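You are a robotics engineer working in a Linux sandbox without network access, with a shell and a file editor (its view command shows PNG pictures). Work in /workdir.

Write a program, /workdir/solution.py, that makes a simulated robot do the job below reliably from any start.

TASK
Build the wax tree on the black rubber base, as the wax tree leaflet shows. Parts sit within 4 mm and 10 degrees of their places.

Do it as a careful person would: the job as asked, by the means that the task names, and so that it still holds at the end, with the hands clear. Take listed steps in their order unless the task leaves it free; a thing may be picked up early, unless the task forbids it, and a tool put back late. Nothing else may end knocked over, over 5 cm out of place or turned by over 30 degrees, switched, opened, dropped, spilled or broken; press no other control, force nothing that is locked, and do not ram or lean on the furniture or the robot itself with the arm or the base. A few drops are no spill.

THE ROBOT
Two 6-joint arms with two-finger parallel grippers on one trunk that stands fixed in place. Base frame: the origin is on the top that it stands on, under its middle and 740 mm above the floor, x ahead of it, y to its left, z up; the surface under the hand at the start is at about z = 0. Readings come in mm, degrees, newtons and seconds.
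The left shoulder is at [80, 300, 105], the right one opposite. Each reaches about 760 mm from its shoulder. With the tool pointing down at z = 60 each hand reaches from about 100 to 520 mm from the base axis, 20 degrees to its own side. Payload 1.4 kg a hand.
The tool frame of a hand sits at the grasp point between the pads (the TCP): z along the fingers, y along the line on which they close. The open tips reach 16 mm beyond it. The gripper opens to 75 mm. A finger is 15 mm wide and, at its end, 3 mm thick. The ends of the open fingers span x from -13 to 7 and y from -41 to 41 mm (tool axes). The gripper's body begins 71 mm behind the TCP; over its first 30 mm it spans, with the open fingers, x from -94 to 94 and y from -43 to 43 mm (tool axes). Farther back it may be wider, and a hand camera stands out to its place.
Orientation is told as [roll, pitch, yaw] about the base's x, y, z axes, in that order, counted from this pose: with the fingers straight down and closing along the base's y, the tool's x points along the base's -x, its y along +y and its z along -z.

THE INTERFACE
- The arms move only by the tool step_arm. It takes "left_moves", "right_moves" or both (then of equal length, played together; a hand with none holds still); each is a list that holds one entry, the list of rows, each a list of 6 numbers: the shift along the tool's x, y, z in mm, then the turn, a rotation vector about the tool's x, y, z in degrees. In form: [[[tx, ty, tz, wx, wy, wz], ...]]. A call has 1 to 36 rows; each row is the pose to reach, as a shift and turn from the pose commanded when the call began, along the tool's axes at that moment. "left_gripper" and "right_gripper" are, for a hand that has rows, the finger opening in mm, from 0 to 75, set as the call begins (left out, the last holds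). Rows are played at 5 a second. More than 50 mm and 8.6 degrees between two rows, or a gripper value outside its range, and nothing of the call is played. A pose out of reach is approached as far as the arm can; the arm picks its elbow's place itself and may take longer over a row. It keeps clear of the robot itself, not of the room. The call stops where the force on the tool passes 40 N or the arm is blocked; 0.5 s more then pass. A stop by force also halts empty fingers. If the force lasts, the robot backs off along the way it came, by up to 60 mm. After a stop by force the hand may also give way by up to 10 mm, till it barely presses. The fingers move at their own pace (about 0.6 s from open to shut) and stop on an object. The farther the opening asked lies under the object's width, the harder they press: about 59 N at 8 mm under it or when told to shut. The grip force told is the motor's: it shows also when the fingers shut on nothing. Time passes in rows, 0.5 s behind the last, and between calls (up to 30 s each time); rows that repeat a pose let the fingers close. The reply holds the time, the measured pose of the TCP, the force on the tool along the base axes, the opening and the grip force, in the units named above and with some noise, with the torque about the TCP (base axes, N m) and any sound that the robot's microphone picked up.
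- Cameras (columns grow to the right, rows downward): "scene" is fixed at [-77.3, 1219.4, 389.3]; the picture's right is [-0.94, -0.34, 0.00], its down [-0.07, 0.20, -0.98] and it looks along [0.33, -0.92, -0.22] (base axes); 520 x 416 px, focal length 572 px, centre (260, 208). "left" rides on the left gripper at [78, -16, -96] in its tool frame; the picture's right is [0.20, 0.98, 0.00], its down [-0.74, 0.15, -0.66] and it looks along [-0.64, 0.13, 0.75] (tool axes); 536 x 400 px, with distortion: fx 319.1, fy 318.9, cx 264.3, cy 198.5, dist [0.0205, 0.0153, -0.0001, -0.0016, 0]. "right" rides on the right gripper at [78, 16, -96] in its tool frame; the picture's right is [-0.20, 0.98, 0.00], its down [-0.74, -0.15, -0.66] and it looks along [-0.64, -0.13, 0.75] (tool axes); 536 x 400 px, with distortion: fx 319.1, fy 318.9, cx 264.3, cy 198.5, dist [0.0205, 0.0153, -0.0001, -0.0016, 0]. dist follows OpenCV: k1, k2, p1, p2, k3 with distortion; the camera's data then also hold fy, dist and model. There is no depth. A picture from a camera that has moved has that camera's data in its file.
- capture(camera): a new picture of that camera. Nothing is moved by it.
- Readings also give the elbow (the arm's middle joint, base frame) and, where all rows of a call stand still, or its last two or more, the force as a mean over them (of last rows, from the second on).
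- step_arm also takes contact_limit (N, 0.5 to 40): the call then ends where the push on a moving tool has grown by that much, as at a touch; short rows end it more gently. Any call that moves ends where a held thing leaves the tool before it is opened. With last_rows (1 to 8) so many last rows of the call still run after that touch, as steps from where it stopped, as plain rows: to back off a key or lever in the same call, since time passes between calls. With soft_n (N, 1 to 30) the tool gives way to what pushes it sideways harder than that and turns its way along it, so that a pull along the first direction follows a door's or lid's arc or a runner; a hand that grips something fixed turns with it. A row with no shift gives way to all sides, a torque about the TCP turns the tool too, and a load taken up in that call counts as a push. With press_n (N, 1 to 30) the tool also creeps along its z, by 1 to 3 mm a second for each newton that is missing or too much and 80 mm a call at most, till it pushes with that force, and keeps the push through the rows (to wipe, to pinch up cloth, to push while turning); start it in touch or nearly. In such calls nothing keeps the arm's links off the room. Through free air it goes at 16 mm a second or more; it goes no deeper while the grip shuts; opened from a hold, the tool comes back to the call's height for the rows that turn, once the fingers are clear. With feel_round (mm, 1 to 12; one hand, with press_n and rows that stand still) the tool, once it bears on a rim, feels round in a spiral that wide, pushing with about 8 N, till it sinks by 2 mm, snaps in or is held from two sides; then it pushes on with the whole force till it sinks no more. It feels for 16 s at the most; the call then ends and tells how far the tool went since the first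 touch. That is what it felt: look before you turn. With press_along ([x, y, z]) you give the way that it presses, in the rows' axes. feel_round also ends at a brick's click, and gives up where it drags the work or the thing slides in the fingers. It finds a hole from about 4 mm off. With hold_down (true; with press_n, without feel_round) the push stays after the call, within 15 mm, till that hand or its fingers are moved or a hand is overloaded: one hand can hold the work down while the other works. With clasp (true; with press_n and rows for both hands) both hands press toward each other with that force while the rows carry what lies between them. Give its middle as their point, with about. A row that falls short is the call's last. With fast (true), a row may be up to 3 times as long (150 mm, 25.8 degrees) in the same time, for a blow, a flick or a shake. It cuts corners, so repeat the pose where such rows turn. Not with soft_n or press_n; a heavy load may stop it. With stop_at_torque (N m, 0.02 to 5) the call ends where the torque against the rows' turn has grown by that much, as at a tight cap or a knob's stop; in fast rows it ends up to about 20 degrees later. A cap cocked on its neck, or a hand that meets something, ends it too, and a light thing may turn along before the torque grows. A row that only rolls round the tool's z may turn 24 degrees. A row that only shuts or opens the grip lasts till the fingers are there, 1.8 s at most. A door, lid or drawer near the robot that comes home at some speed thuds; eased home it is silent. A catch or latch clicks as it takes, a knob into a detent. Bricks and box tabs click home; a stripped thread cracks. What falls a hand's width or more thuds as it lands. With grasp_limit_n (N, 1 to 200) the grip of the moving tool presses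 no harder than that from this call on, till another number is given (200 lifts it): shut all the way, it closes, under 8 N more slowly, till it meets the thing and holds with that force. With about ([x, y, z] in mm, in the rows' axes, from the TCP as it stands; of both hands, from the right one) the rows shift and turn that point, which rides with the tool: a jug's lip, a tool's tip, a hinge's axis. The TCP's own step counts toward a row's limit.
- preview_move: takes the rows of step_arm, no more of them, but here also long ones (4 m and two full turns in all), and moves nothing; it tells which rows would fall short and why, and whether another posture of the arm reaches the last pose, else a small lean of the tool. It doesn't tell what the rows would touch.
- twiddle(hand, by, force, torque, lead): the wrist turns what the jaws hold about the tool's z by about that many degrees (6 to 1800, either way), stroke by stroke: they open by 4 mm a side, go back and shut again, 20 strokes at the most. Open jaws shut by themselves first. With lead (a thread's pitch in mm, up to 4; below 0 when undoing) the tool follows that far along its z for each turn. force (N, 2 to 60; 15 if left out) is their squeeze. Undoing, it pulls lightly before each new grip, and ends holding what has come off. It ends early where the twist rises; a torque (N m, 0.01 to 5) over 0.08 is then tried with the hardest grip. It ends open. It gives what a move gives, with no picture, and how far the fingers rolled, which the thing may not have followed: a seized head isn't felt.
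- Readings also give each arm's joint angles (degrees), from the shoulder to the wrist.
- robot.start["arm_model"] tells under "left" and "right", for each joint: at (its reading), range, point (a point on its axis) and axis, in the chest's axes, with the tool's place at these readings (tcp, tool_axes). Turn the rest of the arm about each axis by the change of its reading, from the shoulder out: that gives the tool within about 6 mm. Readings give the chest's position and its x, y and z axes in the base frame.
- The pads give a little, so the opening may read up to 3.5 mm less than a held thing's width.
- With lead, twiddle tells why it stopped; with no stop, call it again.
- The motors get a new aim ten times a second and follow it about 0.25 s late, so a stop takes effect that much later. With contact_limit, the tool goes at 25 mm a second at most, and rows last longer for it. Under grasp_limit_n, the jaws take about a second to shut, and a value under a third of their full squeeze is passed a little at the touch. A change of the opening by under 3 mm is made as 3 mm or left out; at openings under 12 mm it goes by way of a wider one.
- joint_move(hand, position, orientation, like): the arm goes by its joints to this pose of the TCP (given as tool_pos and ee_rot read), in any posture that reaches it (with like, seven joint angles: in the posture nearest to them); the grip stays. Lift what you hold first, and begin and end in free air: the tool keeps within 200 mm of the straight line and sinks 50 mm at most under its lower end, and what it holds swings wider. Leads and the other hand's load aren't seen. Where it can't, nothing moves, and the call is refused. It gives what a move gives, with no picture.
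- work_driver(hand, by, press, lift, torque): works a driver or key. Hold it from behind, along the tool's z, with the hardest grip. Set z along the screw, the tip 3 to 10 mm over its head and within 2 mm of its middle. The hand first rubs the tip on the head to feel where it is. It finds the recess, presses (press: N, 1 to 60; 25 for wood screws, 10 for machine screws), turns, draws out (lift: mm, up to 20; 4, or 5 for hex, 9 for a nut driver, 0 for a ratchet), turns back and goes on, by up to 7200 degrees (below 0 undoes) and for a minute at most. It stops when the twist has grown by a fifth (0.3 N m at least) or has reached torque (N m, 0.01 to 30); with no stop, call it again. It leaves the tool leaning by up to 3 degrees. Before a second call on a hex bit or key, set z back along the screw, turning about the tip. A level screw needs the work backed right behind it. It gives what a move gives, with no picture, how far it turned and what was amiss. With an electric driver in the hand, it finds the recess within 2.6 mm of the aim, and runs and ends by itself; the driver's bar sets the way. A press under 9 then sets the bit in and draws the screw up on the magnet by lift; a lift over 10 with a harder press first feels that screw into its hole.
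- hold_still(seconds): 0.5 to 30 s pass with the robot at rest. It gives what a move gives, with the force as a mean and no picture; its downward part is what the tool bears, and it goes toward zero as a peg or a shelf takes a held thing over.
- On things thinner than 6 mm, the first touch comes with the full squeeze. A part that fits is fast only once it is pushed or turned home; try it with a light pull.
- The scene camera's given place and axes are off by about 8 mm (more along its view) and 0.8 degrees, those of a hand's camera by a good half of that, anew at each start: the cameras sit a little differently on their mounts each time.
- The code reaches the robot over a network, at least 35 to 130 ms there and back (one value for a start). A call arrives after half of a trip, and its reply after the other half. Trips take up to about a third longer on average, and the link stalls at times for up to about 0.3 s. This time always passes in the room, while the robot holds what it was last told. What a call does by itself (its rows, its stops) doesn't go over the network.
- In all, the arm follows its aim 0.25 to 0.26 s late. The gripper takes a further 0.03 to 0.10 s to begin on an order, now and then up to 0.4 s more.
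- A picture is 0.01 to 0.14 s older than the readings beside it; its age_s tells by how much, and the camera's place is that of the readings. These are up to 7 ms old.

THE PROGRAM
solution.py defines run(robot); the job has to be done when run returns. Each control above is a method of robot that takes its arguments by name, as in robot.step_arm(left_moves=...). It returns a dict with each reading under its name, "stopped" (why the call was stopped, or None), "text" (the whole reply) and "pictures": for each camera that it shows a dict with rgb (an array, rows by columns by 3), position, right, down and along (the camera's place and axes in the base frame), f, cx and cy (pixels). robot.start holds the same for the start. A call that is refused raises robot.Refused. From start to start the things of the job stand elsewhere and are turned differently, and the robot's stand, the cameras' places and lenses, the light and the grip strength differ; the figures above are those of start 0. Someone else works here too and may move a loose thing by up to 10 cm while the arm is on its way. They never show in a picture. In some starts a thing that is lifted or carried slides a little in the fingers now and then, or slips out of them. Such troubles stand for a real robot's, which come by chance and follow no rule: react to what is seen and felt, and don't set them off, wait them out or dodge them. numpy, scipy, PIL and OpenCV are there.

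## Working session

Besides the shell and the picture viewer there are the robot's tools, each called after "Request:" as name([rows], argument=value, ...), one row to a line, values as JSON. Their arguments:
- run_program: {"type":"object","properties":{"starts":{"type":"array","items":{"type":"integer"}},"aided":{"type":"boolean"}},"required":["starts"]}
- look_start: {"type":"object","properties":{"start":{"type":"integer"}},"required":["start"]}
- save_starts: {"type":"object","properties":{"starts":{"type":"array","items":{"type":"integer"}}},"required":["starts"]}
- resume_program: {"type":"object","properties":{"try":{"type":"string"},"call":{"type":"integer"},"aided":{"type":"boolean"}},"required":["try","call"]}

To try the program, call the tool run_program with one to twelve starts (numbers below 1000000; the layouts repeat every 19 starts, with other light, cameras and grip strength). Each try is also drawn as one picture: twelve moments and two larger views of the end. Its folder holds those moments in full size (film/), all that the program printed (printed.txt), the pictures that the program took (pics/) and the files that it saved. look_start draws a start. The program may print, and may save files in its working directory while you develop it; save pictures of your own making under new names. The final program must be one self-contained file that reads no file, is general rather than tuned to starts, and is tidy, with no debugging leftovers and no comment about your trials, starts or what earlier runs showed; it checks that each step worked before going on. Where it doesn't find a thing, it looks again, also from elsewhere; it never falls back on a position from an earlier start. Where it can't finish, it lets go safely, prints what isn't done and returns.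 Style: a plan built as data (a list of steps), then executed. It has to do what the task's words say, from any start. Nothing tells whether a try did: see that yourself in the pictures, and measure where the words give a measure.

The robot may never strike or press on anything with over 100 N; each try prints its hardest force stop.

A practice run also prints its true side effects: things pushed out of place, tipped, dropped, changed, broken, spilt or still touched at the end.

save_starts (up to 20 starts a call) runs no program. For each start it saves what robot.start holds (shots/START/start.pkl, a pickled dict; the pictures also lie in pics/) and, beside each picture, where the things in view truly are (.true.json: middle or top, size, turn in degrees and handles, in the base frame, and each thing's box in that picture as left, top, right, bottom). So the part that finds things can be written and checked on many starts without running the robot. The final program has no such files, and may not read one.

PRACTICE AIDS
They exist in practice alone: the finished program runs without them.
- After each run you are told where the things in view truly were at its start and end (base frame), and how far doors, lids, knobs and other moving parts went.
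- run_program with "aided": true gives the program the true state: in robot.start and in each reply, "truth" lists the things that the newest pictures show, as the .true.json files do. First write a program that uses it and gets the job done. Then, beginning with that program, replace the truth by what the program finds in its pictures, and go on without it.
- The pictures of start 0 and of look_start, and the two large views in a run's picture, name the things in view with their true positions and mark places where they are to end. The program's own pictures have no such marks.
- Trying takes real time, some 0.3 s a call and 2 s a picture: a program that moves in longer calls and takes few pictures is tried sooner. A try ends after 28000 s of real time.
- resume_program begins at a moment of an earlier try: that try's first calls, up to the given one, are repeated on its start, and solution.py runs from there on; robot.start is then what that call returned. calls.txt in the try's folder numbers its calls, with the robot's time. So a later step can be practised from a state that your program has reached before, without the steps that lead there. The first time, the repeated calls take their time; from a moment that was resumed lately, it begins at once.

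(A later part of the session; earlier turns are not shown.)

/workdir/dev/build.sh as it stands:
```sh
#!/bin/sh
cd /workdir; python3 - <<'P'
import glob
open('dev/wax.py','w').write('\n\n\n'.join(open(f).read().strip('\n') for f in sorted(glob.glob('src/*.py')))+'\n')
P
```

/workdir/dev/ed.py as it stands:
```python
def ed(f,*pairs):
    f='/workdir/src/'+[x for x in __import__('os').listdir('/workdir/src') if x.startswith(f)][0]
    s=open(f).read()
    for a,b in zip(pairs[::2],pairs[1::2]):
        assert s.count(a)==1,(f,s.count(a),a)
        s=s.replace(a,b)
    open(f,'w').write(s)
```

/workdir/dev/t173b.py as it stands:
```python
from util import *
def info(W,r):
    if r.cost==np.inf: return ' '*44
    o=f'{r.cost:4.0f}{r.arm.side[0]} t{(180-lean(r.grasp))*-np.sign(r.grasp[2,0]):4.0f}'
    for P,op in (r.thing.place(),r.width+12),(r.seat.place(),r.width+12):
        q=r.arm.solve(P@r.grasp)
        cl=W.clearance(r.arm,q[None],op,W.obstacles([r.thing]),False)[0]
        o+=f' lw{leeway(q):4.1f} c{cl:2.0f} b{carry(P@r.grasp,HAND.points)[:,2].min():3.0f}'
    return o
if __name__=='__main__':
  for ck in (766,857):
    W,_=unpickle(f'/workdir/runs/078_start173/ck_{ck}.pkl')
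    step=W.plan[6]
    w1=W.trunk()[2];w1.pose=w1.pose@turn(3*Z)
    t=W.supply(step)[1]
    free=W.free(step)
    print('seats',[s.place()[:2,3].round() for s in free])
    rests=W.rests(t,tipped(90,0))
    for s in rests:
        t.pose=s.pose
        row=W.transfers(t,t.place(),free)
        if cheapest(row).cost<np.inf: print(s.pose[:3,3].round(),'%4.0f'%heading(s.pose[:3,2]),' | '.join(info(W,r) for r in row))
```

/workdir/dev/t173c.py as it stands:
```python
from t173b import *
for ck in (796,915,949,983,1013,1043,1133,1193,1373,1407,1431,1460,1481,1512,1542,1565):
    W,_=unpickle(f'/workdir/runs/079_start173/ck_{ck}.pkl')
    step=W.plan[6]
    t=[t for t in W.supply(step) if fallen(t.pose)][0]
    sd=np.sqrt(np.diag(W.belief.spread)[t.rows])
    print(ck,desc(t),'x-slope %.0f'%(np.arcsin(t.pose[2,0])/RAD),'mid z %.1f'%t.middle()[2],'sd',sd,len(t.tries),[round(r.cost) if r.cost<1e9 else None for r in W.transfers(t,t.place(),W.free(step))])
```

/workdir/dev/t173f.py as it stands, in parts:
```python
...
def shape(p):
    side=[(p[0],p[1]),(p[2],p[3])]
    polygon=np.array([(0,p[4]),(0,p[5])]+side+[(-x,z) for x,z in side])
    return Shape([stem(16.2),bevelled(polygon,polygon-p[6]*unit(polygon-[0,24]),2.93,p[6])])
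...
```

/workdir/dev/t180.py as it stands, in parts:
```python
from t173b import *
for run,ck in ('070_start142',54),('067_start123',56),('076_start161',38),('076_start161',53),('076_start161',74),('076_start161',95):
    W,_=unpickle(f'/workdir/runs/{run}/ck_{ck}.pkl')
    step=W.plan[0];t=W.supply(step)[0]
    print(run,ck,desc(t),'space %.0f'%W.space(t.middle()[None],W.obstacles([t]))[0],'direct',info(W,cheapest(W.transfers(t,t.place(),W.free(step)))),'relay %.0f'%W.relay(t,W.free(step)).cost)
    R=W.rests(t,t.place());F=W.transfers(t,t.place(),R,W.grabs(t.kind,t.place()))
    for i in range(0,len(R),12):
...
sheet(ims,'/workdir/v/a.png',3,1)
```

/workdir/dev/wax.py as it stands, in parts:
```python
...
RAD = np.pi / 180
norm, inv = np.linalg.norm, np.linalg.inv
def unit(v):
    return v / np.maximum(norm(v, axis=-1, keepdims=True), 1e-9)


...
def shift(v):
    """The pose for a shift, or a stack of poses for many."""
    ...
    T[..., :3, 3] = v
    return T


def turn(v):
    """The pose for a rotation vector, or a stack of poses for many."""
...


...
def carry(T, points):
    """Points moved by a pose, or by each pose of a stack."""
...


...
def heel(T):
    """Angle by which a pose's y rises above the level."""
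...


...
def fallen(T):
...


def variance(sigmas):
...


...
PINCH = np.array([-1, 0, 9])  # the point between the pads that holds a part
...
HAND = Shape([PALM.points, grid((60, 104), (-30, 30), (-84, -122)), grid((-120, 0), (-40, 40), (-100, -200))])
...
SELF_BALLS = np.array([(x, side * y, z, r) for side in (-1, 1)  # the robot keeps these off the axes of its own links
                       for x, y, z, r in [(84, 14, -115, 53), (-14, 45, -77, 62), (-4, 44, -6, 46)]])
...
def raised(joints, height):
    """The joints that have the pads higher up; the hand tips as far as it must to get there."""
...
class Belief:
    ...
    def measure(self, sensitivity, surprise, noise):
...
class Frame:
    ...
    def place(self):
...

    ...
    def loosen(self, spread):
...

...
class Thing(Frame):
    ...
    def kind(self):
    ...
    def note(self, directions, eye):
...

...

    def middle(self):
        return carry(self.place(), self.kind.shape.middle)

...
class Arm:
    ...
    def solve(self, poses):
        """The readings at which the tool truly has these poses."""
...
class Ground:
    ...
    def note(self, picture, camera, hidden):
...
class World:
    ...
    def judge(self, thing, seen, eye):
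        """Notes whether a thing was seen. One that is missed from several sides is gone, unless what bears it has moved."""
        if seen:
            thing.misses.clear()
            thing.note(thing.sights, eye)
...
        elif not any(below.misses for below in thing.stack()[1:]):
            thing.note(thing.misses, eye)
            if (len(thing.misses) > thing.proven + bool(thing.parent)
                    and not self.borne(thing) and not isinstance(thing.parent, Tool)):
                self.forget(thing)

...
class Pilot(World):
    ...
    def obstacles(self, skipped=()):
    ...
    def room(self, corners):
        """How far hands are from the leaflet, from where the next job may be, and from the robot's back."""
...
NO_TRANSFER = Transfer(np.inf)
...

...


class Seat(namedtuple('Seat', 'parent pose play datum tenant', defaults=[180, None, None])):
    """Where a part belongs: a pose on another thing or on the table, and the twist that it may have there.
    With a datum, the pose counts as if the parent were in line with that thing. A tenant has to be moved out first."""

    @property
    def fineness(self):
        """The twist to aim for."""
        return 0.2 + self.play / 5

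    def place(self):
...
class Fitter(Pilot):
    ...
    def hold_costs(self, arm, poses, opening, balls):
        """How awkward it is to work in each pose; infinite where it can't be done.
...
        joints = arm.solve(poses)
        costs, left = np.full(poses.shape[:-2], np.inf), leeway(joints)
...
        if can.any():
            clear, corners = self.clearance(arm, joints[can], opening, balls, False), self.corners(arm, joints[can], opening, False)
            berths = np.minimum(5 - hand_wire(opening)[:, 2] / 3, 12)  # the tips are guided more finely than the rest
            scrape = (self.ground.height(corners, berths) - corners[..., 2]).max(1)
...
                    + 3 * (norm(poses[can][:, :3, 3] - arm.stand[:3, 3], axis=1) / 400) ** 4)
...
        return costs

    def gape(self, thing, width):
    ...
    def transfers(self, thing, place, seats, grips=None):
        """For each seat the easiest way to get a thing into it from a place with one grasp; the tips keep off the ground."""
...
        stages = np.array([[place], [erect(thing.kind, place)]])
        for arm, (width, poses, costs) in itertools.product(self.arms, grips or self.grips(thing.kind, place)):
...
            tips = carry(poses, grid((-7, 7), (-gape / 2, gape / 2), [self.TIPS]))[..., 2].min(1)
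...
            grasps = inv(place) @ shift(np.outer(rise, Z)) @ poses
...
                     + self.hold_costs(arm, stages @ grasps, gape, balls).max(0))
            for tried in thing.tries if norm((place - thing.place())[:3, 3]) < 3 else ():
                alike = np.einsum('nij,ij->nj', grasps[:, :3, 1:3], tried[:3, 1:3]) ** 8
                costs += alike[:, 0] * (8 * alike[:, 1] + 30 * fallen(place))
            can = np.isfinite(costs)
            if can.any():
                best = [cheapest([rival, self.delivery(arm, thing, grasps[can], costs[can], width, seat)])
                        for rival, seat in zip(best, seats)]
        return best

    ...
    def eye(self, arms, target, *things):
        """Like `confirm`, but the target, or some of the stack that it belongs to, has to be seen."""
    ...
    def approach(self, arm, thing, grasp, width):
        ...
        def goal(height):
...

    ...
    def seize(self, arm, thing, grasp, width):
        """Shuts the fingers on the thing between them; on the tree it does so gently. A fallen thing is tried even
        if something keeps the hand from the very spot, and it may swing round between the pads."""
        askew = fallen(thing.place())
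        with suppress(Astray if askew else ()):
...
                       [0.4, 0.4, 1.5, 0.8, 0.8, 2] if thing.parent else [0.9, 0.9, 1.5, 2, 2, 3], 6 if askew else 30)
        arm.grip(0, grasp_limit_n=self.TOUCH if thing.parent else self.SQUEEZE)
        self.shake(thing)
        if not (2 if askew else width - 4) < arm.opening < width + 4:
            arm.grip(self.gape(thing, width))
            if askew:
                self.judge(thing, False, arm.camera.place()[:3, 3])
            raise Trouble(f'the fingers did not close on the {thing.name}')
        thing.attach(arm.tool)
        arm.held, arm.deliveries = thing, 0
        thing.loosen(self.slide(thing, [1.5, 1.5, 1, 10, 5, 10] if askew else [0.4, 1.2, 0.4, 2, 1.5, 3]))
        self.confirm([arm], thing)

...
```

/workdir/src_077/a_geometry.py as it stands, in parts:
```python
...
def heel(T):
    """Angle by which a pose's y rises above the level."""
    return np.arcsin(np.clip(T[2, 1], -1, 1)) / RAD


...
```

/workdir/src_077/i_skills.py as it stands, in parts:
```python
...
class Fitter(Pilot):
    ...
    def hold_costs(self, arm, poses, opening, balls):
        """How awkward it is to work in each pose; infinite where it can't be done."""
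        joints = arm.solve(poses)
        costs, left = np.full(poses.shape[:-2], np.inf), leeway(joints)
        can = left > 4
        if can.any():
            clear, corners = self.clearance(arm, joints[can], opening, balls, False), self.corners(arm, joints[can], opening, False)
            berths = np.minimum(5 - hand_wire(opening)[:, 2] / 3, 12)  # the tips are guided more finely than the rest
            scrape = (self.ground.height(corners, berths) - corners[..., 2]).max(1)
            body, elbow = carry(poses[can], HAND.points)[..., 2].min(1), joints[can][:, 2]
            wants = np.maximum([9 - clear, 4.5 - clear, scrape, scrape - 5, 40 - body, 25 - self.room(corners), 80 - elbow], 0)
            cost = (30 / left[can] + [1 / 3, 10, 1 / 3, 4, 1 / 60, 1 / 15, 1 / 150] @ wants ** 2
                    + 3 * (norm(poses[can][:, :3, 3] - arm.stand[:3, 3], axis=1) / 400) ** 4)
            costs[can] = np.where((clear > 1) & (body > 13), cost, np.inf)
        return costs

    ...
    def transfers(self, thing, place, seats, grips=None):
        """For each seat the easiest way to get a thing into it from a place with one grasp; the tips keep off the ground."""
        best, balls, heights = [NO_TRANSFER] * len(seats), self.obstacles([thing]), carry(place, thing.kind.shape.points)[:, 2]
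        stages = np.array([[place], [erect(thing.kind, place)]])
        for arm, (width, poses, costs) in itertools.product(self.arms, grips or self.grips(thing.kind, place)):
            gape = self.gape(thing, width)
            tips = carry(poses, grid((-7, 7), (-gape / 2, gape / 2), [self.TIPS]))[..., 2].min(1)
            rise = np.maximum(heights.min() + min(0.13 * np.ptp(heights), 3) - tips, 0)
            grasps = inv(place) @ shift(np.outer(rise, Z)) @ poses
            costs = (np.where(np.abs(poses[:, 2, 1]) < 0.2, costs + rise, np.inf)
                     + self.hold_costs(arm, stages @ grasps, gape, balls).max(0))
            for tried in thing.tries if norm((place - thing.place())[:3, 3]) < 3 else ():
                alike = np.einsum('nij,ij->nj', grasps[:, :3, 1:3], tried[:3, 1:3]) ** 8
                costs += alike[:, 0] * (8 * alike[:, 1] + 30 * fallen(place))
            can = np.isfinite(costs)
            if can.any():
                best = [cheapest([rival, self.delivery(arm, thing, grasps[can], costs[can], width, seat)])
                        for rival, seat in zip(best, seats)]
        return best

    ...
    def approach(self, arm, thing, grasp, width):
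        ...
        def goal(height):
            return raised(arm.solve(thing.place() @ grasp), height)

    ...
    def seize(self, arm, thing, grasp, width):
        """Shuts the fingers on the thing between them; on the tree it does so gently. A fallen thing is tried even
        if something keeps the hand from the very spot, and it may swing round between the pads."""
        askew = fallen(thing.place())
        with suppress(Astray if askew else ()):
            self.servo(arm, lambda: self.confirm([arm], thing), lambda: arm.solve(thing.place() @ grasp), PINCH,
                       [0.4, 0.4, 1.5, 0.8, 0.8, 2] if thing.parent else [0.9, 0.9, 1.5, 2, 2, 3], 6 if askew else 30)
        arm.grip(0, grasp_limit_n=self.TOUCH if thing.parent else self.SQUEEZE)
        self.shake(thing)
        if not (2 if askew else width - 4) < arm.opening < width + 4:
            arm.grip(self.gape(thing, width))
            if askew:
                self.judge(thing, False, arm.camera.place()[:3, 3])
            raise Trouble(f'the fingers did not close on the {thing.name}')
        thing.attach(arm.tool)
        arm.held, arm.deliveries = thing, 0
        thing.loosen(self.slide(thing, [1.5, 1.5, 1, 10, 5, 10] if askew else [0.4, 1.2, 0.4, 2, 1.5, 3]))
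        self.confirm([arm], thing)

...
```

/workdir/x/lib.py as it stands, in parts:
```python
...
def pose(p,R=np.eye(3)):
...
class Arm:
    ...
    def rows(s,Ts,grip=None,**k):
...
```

View /workdir/v/a.png

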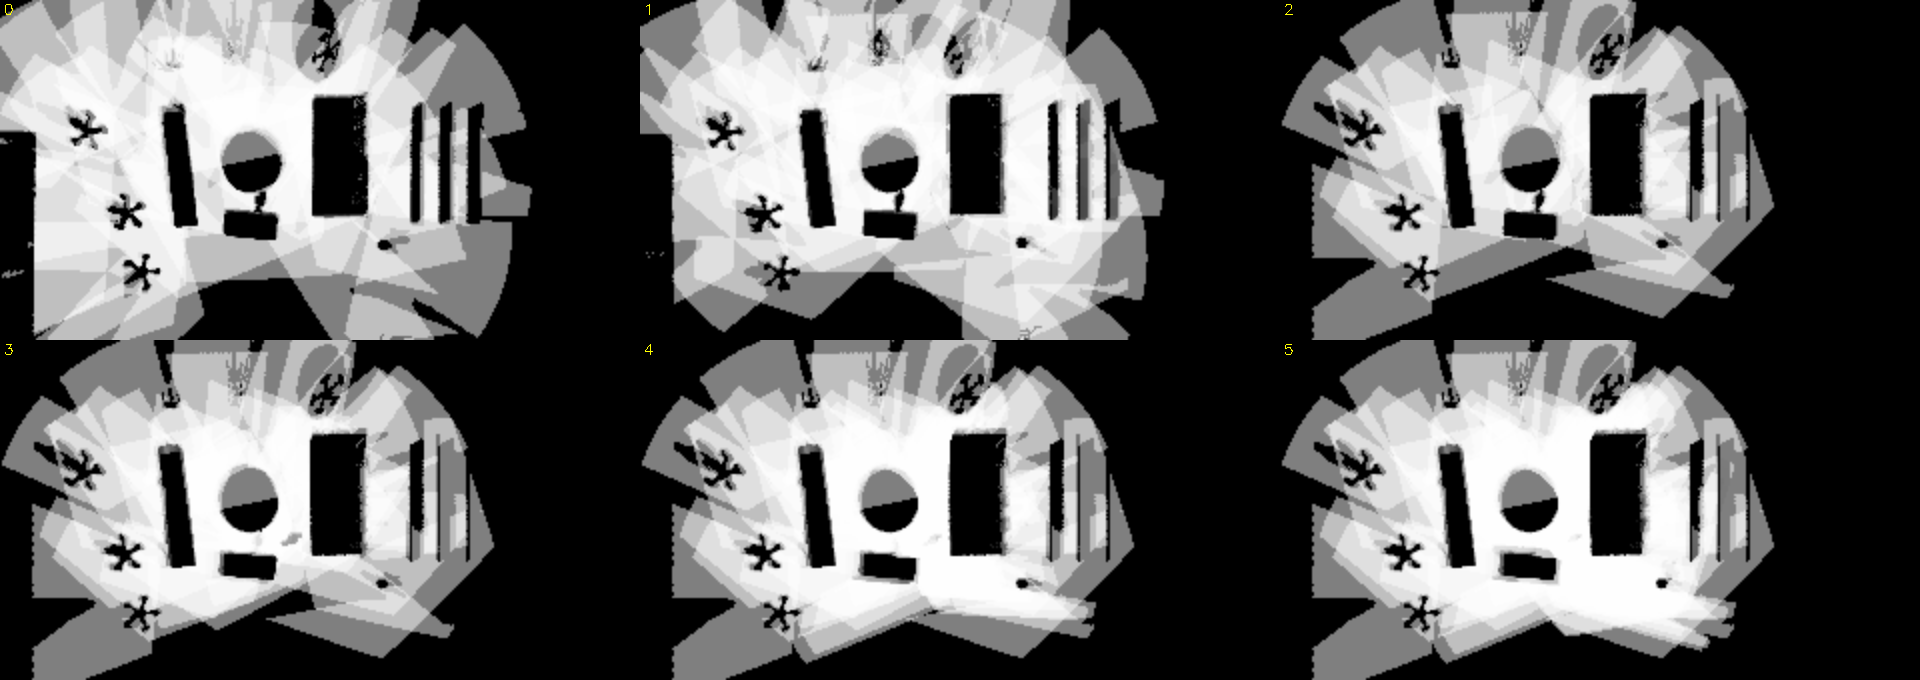

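```bash
cd /workdir && cat dev/ed.py && cat > dev/e62.py <<'EOF'
from ed import ed
ed('a_', "np.clip(T[2, 1], -1, 1)) / RAD", "np.clip(T[..., 2, 1], -1, 1)) / RAD")
ed('c_', "SELF_BALLS = np.array(", "HEADROOM = np.where(HAND.points[:, 0] < 0, 13, 2)  # what each of its corners needs over the table\nSELF_BALLS = np.array(")
ed('d_', '''    def middle(self):
''', '''    def lie_flat(self):
        """Notes that a pattern that lies on its face on the table has its edges level, which its outline hardly tells."""
        if self.kind.foot and not self.parent and abs(heel(self.pose)) > 55 and self.middle()[2] < 7:
            roll = -np.arctan(self.pose[2, 0] / self.pose[2, 1]) / RAD
            self.loosen(variance([0, 0, 0, 0, 0, roll]))
            self.belief.measure(np.eye(len(self.belief.spread))[self.rows[5:]], [roll], variance([0.7]))

    def middle(self):
''')
ed('g_', '''            thing.note(thing.sights, eye)
        elif''', '''            thing.note(thing.sights, eye)
            thing.lie_flat()
        elif''')
ed('i_', '''class Seat(''', '''def gripping(place, grasps):
    """The tool's poses for grasps on a part at a place. However a fallen part has rolled, the fingers close on the level."""
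    poses = place @ grasps
    back = -heel(poses)[..., None] * unit(np.cross(Y, poses[..., 2, :3])) * fallen(place)
    return poses @ shift(PINCH) @ turn(back) @ shift(-PINCH)


class Seat(''',
'''infinite where it can't be done."""
''', '''infinite where it can't be done.
        Till a part is held, the joints keep some leeway in reserve, as no grasp turns out quite as planned."""
''',
"can = left > 4\n", "can = left > (0.7 if arm.held else 4)\n",
'''            body, elbow = carry(poses[can], HAND.points)[..., 2].min(1), joints[can][:, 2]
            wants = np.maximum([9 - clear, 4.5 - clear, scrape, scrape - 5, 40 - body, 25 - self.room(corners), 80 - elbow], 0)
            cost = (30 / left[can] + [1 / 3, 10, 1 / 3, 4, 1 / 60, 1 / 15, 1 / 150] @ wants ** 2
''', '''            body, elbow, left = carry(poses[can], HAND.points)[..., 2], joints[can][:, 2], left[can]
            wants = [7 - left, 9 - clear, 4.5 - clear, scrape, scrape - 5, 40 - body.min(1), 25 - self.room(corners), 80 - elbow]
            cost = (30 / left + [1, 1 / 3, 10, 1 / 3, 4, 1 / 60, 1 / 15, 1 / 150] @ np.maximum(wants, 0) ** 2
''',
"(body > 13), cost", "(body > HEADROOM).all(1), cost",
'''        best, balls, heights = [NO_TRANSFER] * len(seats), self.obstacles([thing]), carry(place, thing.kind.shape.points)[:, 2]
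''', '''        best, balls, ground = [NO_TRANSFER] * len(seats), self.obstacles([thing]), carry(place, thing.kind.shape.points)[:, 2].min()
''',
'''            gape = self.gape(thing, width)
''', '''            gape, roll, poses = self.gape(thing, width), np.abs(heel(poses)), gripping(place, inv(place) @ poses)
''',
"np.maximum(heights.min() + min(0.13 * np.ptp(heights), 3) - tips, 0)", "np.maximum(ground + 1 - tips, 0)",
'''            costs = (np.where(np.abs(poses[:, 2, 1]) < 0.2, costs + rise, np.inf)
''', '''            costs = (np.where(roll < 25, costs + rise + (roll / 5) ** 2, np.inf)
''',
"return raised(arm.solve(thing.place() @ grasp), height)", "return raised(arm.solve(gripping(thing.place(), grasp)), height)",
"lambda: arm.solve(thing.place() @ grasp), PINCH,", "lambda: arm.solve(gripping(thing.place(), grasp)), PINCH,")
EOF
cd dev && python e62.py && cd .. && sh dev/build.sh && awk 'length>132' dev/wax.py; cd dev; OMP_NUM_THREADS=1 python t180.py | grep start;  OMP_NUM_THREADS=1 python t173c.py
```

```text
def ed(f,*pairs):
    f='/workdir/src/'+[x for x in __import__('os').listdir('/workdir/src') if x.startswith(f)][0]
    s=open(f).read()
    for a,b in zip(pairs[::2],pairs[1::2]):
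        assert s.count(a)==1,(f,s.count(a),a)
        s=s.replace(a,b)
    open(f,'w').write(s)
070_start142 54 button(249.3,243.2,9.7 y76 l90.0 e2 m0) space -4 direct                                              relay 98
067_start123 56 button(251.4,246.5,9.2 y76 l91.1 e5 m0) space -8 direct                                              relay 68
076_start161 38 button(250.6,245.7,9.7 y76 l90.3 e5 m0) space -8 direct                                              relay 122
076_start161 53 button(263.4,193.0,10.4 y29 l91.9 e2 m0) space 42 direct                                              relay 55
076_start161 74 button(283.5,159.3,9.5 y179 l93.1 e4 m0) space 44 direct  121l t -49 lw32.9 c 7 b  3 lw19.5 c 6 b 21 relay 121
076_start161 95 button(187.6,83.6,10.1 y-90 l89.9 e4 m0) space 80 direct                                              relay 47
796 drop(280.0,266.3,2.0 y23 l83.0 e2 m0) x-slope -16 mid z 4.2 sd [0.69 0.74 0.6  1.69 1.01 3.26] 0 [None, 50, None, None]
915 drop(98.8,582.8,1.4 y87 l84.2 e2 m0) x-slope -17 mid z 3.3 sd [1.4  1.24 0.91 1.77 2.34 2.18] 0 [51, None, None]
949 drop(91.4,569.9,2.4 y89 l88.9 e4 m0) x-slope 19 mid z 2.8 sd [1.18 1.77 1.17 2.19 0.51 2.6 ] 0 [None, None, None]
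983 drop(285.1,283.0,3.6 y-0 l91.2 e5 m0) x-slope 18 mid z 3.2 sd [1.22 1.54 1.07 1.62 0.5  2.27] 0 [None, None, None]
1013 drop(283.2,282.5,4.3 y1 l92.2 e5 m0) x-slope 17 mid z 3.6 sd [1.04 1.49 1.02 1.63 0.48 2.28] 0 [None, None, None]
1043 drop(283.1,281.4,4.6 y3 l92.7 e5 m0) x-slope 15 mid z 3.7 sd [1.01 1.53 1.04 1.41 0.46 2.17] 0 [None, None, None]
1133 drop(282.1,284.2,4.6 y8 l92.8 e5 m0) x-slope 14 mid z 3.6 sd [0.56 1.48 0.69 1.44 0.4  2.15] 0 [None, None, None]
1193 drop(193.1,474.4,4.9 y-138 l94.6 e7 m0) x-slope 15 mid z 3.4 sd [1.1  1.63 1.1  1.34 0.47 2.46] 0 [None, None, None]
1373 drop(195.0,477.5,5.2 y-129 l94.1 e8 m0) x-slope 21 mid z 3.9 sd [1.44 1.76 1.4  1.27 0.5  2.42] 0 [None, None, None]
1407 drop(195.8,476.4,-0.2 y50 l87.7 e2 m0) x-slope 31 mid z 0.6 sd [0.63 2.68 0.7  3.97 0.63 3.82] 0 [None, None, None]
1431 drop(184.0,464.4,1.6 y41 l91.5 e5 m0) x-slope -9 mid z 1.1 sd [1.39 0.84 1.31 1.44 0.74 2.37] 1 [57, None, None]
1460 drop(191.2,474.8,3.7 y41 l93.1 e6 m0) x-slope -10 mid z 2.7 sd [1.08 1.61 1.19 1.3  0.46 2.29] 0 [57, None, None]
1481 drop(186.2,466.7,2.6 y35 l89.7 e7 m0) x-slope -17 mid z 2.7 sd [1.17 0.91 1.26 1.59 0.5  1.65] 1 [None, None, None]
1512 drop(196.5,479.9,2.5 y67 l86.2 e9 m0) x-slope -17 mid z 3.7 sd [0.81 1.11 0.97 1.37 0.71 1.82] 0 [None, 137, None]
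1542 drop(195.2,480.2,2.2 y67 l86.6 e11 m0) x-slope -12 mid z 3.3 sd [1.01 1.26 1.14 1.3  0.49 2.4 ] 0 [59, None, None]
1565 drop(196.4,480.1,1.6 y66 l85.8 e11 m0) x-slope -7 mid z 3.0 sd [1.09 1.3  1.19 1.39 0.5  2.39] 0 [45, None, None]
```

```bash
cd /workdir && cat > dev/e63.py <<'EOF'
from ed import ed
ed('i_', "            rise = np.maximum(ground + 1 - tips, 0)\n", "            rise = np.maximum(np.clip(poses[:, 2] @ np.r_[PINCH, 1] - 6, ground + 1, ground + 3.5) - tips, 0)\n")
EOF
cd dev && python e63.py && cd .. && sh dev/build.sh && cd dev; OMP_NUM_THREADS=1 python t180.py ; sed -i 's/^    sd=np/    t.lie_flat();sd=np/' t173c.py; OMP_NUM_THREADS=1 python t173c.py
```

```text
070_start142 54 button(249.3,243.2,9.7 y76 l90.0 e2 m0) space -4 direct                                              relay 60
    [168. 108.  10.]   10/inf    10/inf    21/92     52/93     48/inf    24/inf    10/94     10/inf    10/inf    10/inf    11/inf    10/inf 
    [360. 492.  10.]   11/inf    11/inf    11/inf    11/inf    11/60     24/134    53/547    54/157    19/inf    13/180    11/138    11/inf 
    [ 156. -100.   10.]   13/159    15/96     45/399    49/151    50/324    19/inf    13/inf    13/172    12/inf    12/inf    13/124    12/390 
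    [284. 176.  10.]   10/inf     9/inf    10/inf    22/inf    42/371    52/inf    30/inf    11/50     10/147     9/inf    10/inf    10/inf 
    [164. 376.  10.]   51/inf   618/inf    71/inf    22/inf    14/inf    24/inf    43/inf   108/inf    30/inf    14/inf    13/inf    12/196 
    [320. -20.  10.]   13/inf    13/inf    23/inf    46/inf    55/inf    68/157    19/inf    13/148    13/237    12/inf    12/660    12/369 
067_start123 56 button(251.4,246.5,9.2 y76 l91.1 e5 m0) space -8 direct                                              relay 55
    [168. 136.  10.]   11/inf    11/inf    20/139    47/74     54/inf    28/inf    11/146    11/inf    10/inf    11/inf    15/inf    11/inf 
    [164. -92.  10.]   13/113    15/73     52/137    43/119    47/119    18/inf    14/inf    13/123    13/inf    13/inf    13/62     13/417 
    [324. -12.  10.]   13/inf    13/inf    23/inf    45/inf    56/inf    95/123    18/inf    13/152    13/217    13/inf    13/630    13/264 
    [284. 180.  10.]   10/inf    10/inf    11/inf    25/135    49/123    81/inf    22/inf    11/43     10/117    10/inf    10/inf    11/inf 
    [124.  44.  10.]   52/inf   203/inf    54/127    53/117    53/179    28/inf    12/inf    26/inf    11/inf    11/inf    11/inf    11/inf 
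    [288. 332.  10.]   11/inf    10/inf    10/inf    10/inf    21/inf    49/116    81/inf    17/inf    13/123    10/118    10/inf    11/inf 
076_start161 38 button(250.6,245.7,9.7 y76 l90.3 e5 m0) space -8 direct                                              relay 70
    [360. 496.  10.]   11/inf    11/inf    11/inf    11/inf    11/68     24/65     51/238    58/132    17/inf    13/118    11/113    11/inf 
    [180.  72.  10.]   10/inf    10/inf    24/113    42/125    52/288    18/inf    11/125    10/inf    10/inf    10/inf    10/inf    10/inf 
    [280. 180.  10.]   10/inf    10/inf    10/inf    22/126    40/115    56/inf    15/inf    11/59     10/113    10/inf    10/inf    10/inf 
    [324. -12.  10.]   13/inf    13/inf    20/inf    43/inf    64/inf    70/122    16/inf    13/236    13/134    12/inf    12/578    12/231 
    [284. 332.  10.]   11/inf    10/inf    10/inf    10/inf    20/inf    39/111    56/inf    15/inf    11/125    10/113    10/inf    10/inf 
    [168. 376.  10.]   34/inf   849/inf    23/inf    18/inf    15/inf    24/inf    40/inf    72/inf    25/inf    13/inf    12/inf    11/119 
076_start161 53 button(263.4,193.0,10.4 y29 l91.9 e2 m0) space 42 direct                                              relay 52
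    [360. 496.  10.]    6/129     6/inf     6/inf     6/inf     6/inf     6/inf     6/45      7/117    10/inf    11/inf    11/inf     7/117 
    [180.  72.  10.]    5/inf     5/inf     5/inf     5/inf     5/76      9/277     9/353     9/276     8/inf     6/inf     5/inf     5/inf 
    [324. -12.  10.]    8/497     8/159     8/inf     8/inf     8/inf    11/inf    12/inf    13/118    10/inf     8/119     8/inf     8/inf 
    [284. 180.  10.]    5/inf     5/inf     5/inf     5/inf     5/inf     5/116     9/276     9/444     9/277     5/129     5/inf     5/inf 
    [172. 356.  10.]   10/164    10/151    16/inf    26/inf    11/inf    10/inf     9/inf    13/inf    21/inf    28/inf    18/inf     9/inf 
    [284. 332.  10.]    5/inf     5/inf     5/inf     5/inf     5/inf     5/inf     5/264     8/118     9/inf     9/inf     6/184     5/150 
076_start161 74 button(283.5,159.3,9.5 y179 l93.1 e4 m0) space 44 direct  121l t -48 lw32.7 c 9 b  3 lw20.0 c 6 b 23 relay 108
    [168.  84.  10.]    3/434     3/inf     3/433     3/inf     3/inf     5/inf     5/inf     5/inf     5/inf     5/inf     5/inf     5/159 
    [360. 496.  10.]    7/inf     4/104     4/120     4/inf     4/inf     4/inf     4/120     4/132     7/inf     7/inf     7/inf     7/inf 
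    [284. 180.  10.]    3/119     3/329     3/268     3/433     3/119     3/inf     5/inf     5/inf     5/inf     5/inf     5/inf     3/inf 
    [320. -16.  10.]    6/inf     7/inf     7/121     6/inf     6/122     7/inf     9/inf    10/666    10/332     9/inf     6/inf     6/inf 
    [164. 376.  10.]    9/inf     6/inf     7/inf     8/inf    28/inf    22/inf     7/inf     6/167     9/491    12/inf    12/inf    17/inf 
    [284. 332.  10.]    3/inf     3/398     3/124     3/inf     3/inf     3/223     3/207     4/inf     5/inf     5/inf     5/inf     5/inf 
076_start161 95 button(187.6,83.6,10.1 y-90 l89.9 e4 m0) space 80 direct                                              relay 53
    [168.  92.   9.]    3/inf     3/inf     5/inf     9/inf     9/inf     8/inf     8/inf     3/161     5/86      3/145     3/inf     3/144 
    [360. 496.   9.]    4/inf     4/inf     4/inf     4/112     4/119     7/inf     9/inf     9/inf     9/inf     7/inf     4/48      4/112 
    [320. -16.   9.]    6/inf     6/113     7/inf     8/inf     8/573     9/203    10/inf     6/inf     6/inf     6/inf     7/inf     7/112 
    [148. -68.   9.]    7/inf     6/110     6/inf     6/inf     8/228    10/270     9/102     5/145     5/225     5/113     5/inf     8/inf 
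    [276. 180.   9.]    3/112     3/94      3/258     5/inf     9/inf     9/inf     8/inf     5/inf     3/inf     3/111     3/143     3/212 
    [164. 376.   9.]    8/inf    17/inf     8/inf     8/inf     6/94     10/243    12/inf    32/inf    26/inf    10/inf     7/inf     8/inf 
796 drop(280.0,266.3,1.9 y25 l83.1 e2 m0) x-slope -0 mid z 4.2 sd [0.69 0.74 0.6  1.69 1.01 0.7 ] 0 [46, 41, None, 46]
915 drop(98.8,582.8,1.4 y89 l84.2 e2 m0) x-slope -0 mid z 3.3 sd [1.4  1.24 0.91 1.77 2.34 0.7 ] 0 [41, None, 103]
949 drop(91.4,569.9,2.5 y89 l88.9 e4 m0) x-slope 0 mid z 2.8 sd [1.18 1.77 1.17 2.19 0.51 0.7 ] 0 [44, None, 99]
983 drop(285.1,283.0,3.6 y0 l91.2 e5 m0) x-slope 0 mid z 3.2 sd [1.22 1.54 1.07 1.62 0.5  0.7 ] 0 [45, None, 101]
1013 drop(283.2,282.5,4.3 y2 l92.2 e5 m0) x-slope 0 mid z 3.6 sd [1.04 1.49 1.02 1.63 0.48 0.7 ] 0 [45, None, 103]
1043 drop(283.1,281.4,4.6 y3 l92.7 e5 m0) x-slope 0 mid z 3.7 sd [1.01 1.53 1.04 1.41 0.46 0.7 ] 0 [45, None, 104]
1133 drop(282.1,284.2,4.6 y8 l92.8 e5 m0) x-slope 0 mid z 3.6 sd [0.56 1.48 0.69 1.44 0.4  0.7 ] 0 [45, None, 104]
1193 drop(193.1,474.4,4.9 y-137 l94.6 e7 m0) x-slope 0 mid z 3.4 sd [1.1  1.63 1.1  1.34 0.47 0.7 ] 0 [46, None, 108]
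1373 drop(195.0,477.5,5.2 y-127 l94.1 e8 m0) x-slope 0 mid z 3.9 sd [1.44 1.76 1.4  1.27 0.5  0.7 ] 0 [45, None, 106]
1407 drop(195.8,476.4,-0.2 y52 l87.6 e2 m0) x-slope 0 mid z 0.6 sd [0.63 2.68 0.7  3.97 0.62 0.7 ] 0 [43, None, 99]
1431 drop(184.0,464.4,1.7 y41 l91.5 e5 m0) x-slope -0 mid z 1.2 sd [1.39 0.84 1.31 1.44 0.74 0.7 ] 1 [54, None, 111]
1460 drop(191.2,474.8,3.7 y42 l93.1 e6 m0) x-slope -0 mid z 2.6 sd [1.08 1.61 1.19 1.3  0.46 0.7 ] 0 [45, None, 105]
1481 drop(186.2,466.7,2.6 y35 l89.7 e7 m0) x-slope -0 mid z 2.7 sd [1.17 0.91 1.26 1.59 0.5  0.7 ] 1 [82, None, 136]
1512 drop(196.5,479.9,2.5 y66 l86.2 e9 m0) x-slope -0 mid z 3.7 sd [0.81 1.11 0.97 1.37 0.71 0.7 ] 0 [42, None, 99]
1542 drop(195.2,480.2,2.2 y66 l86.6 e11 m0) x-slope -0 mid z 3.3 sd [1.01 1.26 1.14 1.3  0.49 0.7 ] 0 [42, None, 99]
1565 drop(196.5,480.1,1.5 y66 l85.9 e11 m0) x-slope -0 mid z 2.9 sd [1.09 1.3  1.19 1.39 0.5  0.7 ] 0 [42, None, 100]
```

```bash
cd /workdir && ls && cat dev/job.txt && cat dev/resume.py && cat dev/fresh.py && cat dev/devsol.py && wc -l dev/wax.py && diff -r src src_077 | head -150
```

```text
dev
final_candidate_1.py
final_candidate_2.py
final_candidate_3.py
final_candidate_4.py
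pics
runs
shots
solution.py
src
src_020
src_021
src_025
src_030
src_041
src_044
src_048
src_071
src_077
start0
v
x
[('078_start173',766,7,4,2)]
import os,glob
J=eval(open('/workdir/dev/job.txt').read())
key=min(J,key=lambda j:abs(float([l for l in open(f'/workdir/runs/{j[0]}/calls.txt') if l.startswith(f'{j[1]} ')][0].split()[1])-R.start['time_s']))
W,_=load(f'/workdir/runs/{key[0]}/ck_{key[1]}.pkl',R)
step=W.plan[key[2]-1];n0=len(W.sitting(step));oadv=Builder.advance
def adv(s,steps):
    if len(s.sitting(step))>=n0+key[3] and not any(a.held for a in s.arms): tree(s);raise SystemError('enough')
    return oadv(s,steps)
Builder.advance=adv
omove=Fitter.move;left=[key[4]]
def move(s,arm,thing,grasp,width,seat):
    if left[0] and thing.kind.foot and not thing.parent and not fallen(thing.pose):
        left[0]-=1;s.pick(arm,thing,grasp,width);print('DROP forced');arm.deliveries=1;s.deliver(arm,[])
    else: omove(s,arm,thing,grasp,width,seat)
Fitter.move=move
go(W,key[2],key[2])
wax.run(R)
import sys; sys.path.insert(0,'/workdir/dev')
from util import *
import traceback
def go(W,first,last=8):
    for count in range(first,last+1):
        if not W.do(W.plan[:count]): break
    W.persist(W.withdraw,4)
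    print('Not done',[s.title for s in W.plan if not W.holds(s)])
def run(robot):
    R=Rec(robot);instrument(R)
    try:
        if robot.start['time_s']>0: exec(open('/workdir/dev/resume.py').read(),dict(globals(),R=R))
        else: exec(open('/workdir/dev/fresh.py').read(),dict(globals(),R=R))
    except Exception: traceback.print_exc(file=sys.stdout)
    print('\n'*60+' '*3000)
2223 dev/wax.py
diff -r src/a_geometry.py src_077/a_geometry.py
100c100
<     return np.arcsin(np.clip(T[..., 2, 1], -1, 1)) / RAD
---
>     return np.arcsin(np.clip(T[2, 1], -1, 1)) / RAD
diff -r src/c_kinematics.py src_077/c_kinematics.py
23d22
< HEADROOM = np.where(HAND.points[:, 0] < 0, 13, 2)  # what each of its corners needs over the table
diff -r src/d_belief.py src_077/d_belief.py
145,151d144
<     def lie_flat(self):
<         """Notes that a pattern that lies on its face on the table has its edges level, which its outline hardly tells."""
<         if self.kind.foot and not self.parent and abs(heel(self.pose)) > 55 and self.middle()[2] < 7:
<             roll = -np.arctan(self.pose[2, 0] / self.pose[2, 1]) / RAD
<             self.loosen(variance([0, 0, 0, 0, 0, roll]))
<             self.belief.measure(np.eye(len(self.belief.spread))[self.rows[5:]], [roll], variance([0.7]))
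< 
diff -r src/g_world.py src_077/g_world.py
162d161
<             thing.lie_flat()
diff -r src/i_skills.py src_077/i_skills.py
20,26d19
< def gripping(place, grasps):
<     """The tool's poses for grasps on a part at a place. However a fallen part has rolled, the fingers close on the level."""
<     poses = place @ grasps
<     back = -heel(poses)[..., None] * unit(np.cross(Y, poses[..., 2, :3])) * fallen(place)
<     return poses @ shift(PINCH) @ turn(back) @ shift(-PINCH)
< 
< 
85,86c78
<         """How awkward it is to work in each pose; infinite where it can't be done.
<         Till a part is held, the joints keep some leeway in reserve, as no grasp turns out quite as planned."""
---
>         """How awkward it is to work in each pose; infinite where it can't be done."""
89c81
<         can = left > (0.7 if arm.held else 4)
---
>         can = left > 4
94,96c86,88
<             body, elbow, left = carry(poses[can], HAND.points)[..., 2], joints[can][:, 2], left[can]
<             wants = [7 - left, 9 - clear, 4.5 - clear, scrape, scrape - 5, 40 - body.min(1), 25 - self.room(corners), 80 - elbow]
<             cost = (30 / left + [1, 1 / 3, 10, 1 / 3, 4, 1 / 60, 1 / 15, 1 / 150] @ np.maximum(wants, 0) ** 2
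---
>             body, elbow = carry(poses[can], HAND.points)[..., 2].min(1), joints[can][:, 2]
>             wants = np.maximum([9 - clear, 4.5 - clear, scrape, scrape - 5, 40 - body, 25 - self.room(corners), 80 - elbow], 0)
>             cost = (30 / left[can] + [1 / 3, 10, 1 / 3, 4, 1 / 60, 1 / 15, 1 / 150] @ wants ** 2
98c90
<             costs[can] = np.where((clear > 1) & (body > HEADROOM).all(1), cost, np.inf)
---
>             costs[can] = np.where((clear > 1) & (body > 13), cost, np.inf)
127c119
<         best, balls, ground = [NO_TRANSFER] * len(seats), self.obstacles([thing]), carry(place, thing.kind.shape.points)[:, 2].min()
---
>         best, balls, heights = [NO_TRANSFER] * len(seats), self.obstacles([thing]), carry(place, thing.kind.shape.points)[:, 2]
130c122
<             gape, roll, poses = self.gape(thing, width), np.abs(heel(poses)), gripping(place, inv(place) @ poses)
---
>             gape = self.gape(thing, width)
132c124
<             rise = np.maximum(np.clip(poses[:, 2] @ np.r_[PINCH, 1] - 6, ground + 1, ground + 3.5) - tips, 0)
---
>             rise = np.maximum(heights.min() + min(0.13 * np.ptp(heights), 3) - tips, 0)
134c126
<             costs = (np.where(roll < 25, costs + rise + (roll / 5) ** 2, np.inf)
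---
>             costs = (np.where(np.abs(poses[:, 2, 1]) < 0.2, costs + rise, np.inf)
228c220
<             return raised(arm.solve(gripping(thing.place(), grasp)), height)
---
>             return raised(arm.solve(thing.place() @ grasp), height)
243c235
<             self.servo(arm, lambda: self.confirm([arm], thing), lambda: arm.solve(gripping(thing.place(), grasp)), PINCH,
---
>             self.servo(arm, lambda: self.confirm([arm], thing), lambda: arm.solve(thing.place() @ grasp), PINCH,
```

Request:
resume_program(try="078_start173", call=766, aided=true)

```text
start 173: the program ran to its end; ended at 1931 s after 645 calls; force stops 0; side effects: none; picture: runs/080_start173/film.png
truly, at the start (base frame, mm): rubber sprue base middle [375.0, 365.0, 13.0], turned 49.0 degrees; wax sprue button middle [103.0, 146.0, 21.0], turned 23.0 degrees; wax runner wheel middle [120.0, 492.0, 29.0], turned 6.0 degrees; wax ring pattern middle [282.0, 132.0, 24.0], turned -83.0 degrees; wax ring pattern middle [327.0, 137.0, 24.0], turned -83.0 degrees; wax ring pattern middle [373.0, 143.0, 24.0], turned -83.0 degrees; wax ring pattern middle [419.0, 148.0, 24.0], turned -83.0 degrees; wax ring pattern middle [464.0, 153.0, 24.0], turned -83.0 degrees; wax runner wheel middle [295.0, 592.0, 29.0], turned -88.0 degrees; wax crescent pattern middle [276.0, 182.0, 20.0], turned -83.0 degrees; wax crescent pattern middle [322.0, 187.0, 20.0], turned -83.0 degrees; wax crescent pattern middle [367.0, 192.0, 20.0], turned -83.0 degrees; wax crescent pattern middle [413.0, 198.0, 20.0], turned -83.0 degrees; wax crescent pattern middle [459.0, 203.0, 20.0], turned -83.0 degrees; wax runner wheel middle [416.0, 628.0, 29.0], turned -83.0 degrees; wax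 drop pattern middle [283.0, 492.0, 24.0], turned -90.0 degrees
truly, at the end (base frame, mm): rubber sprue base middle [375.0, 365.0, 13.0], turned 49.0 degrees; wax sprue button middle [375.0, 365.0, 28.0], turned 65.0 degrees; wax runner wheel middle [375.0, 362.0, 66.0], turned 9.0 degrees; wax ring pattern middle [403.0, 359.0, 60.0], turned 81.0 degrees; wax ring pattern middle [387.0, 392.0, 60.0], turned -29.0 degrees; wax ring pattern middle [377.0, 333.0, 60.0], turned 11.0 degrees; wax ring pattern middle [348.0, 352.0, 60.0], turned -64.0 degrees; wax ring pattern middle [351.0, 386.0, 60.0], turned 43.0 degrees; wax runner wheel middle [372.0, 367.0, 112.0], turned -135.0 degrees; wax crescent pattern middle [405.0, 360.0, 102.0], turned 80.0 degrees; wax crescent pattern middle [388.0, 393.0, 102.0], turned -25.0 degrees; wax crescent pattern middle [346.0, 351.0, 102.0], turned -63.0 degrees; wax crescent pattern middle [353.0, 386.0, 102.0], turned 46.0 degrees; wax crescent pattern middle [379.0, 334.0, 102.0], turned 13.0 degrees; wax runner wheel middle [129.0, 502.0, 29.0], turned -149.0 degrees; wax drop pattern middle [282.0, 492.0, 24.0], turned -90.0 degrees
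```

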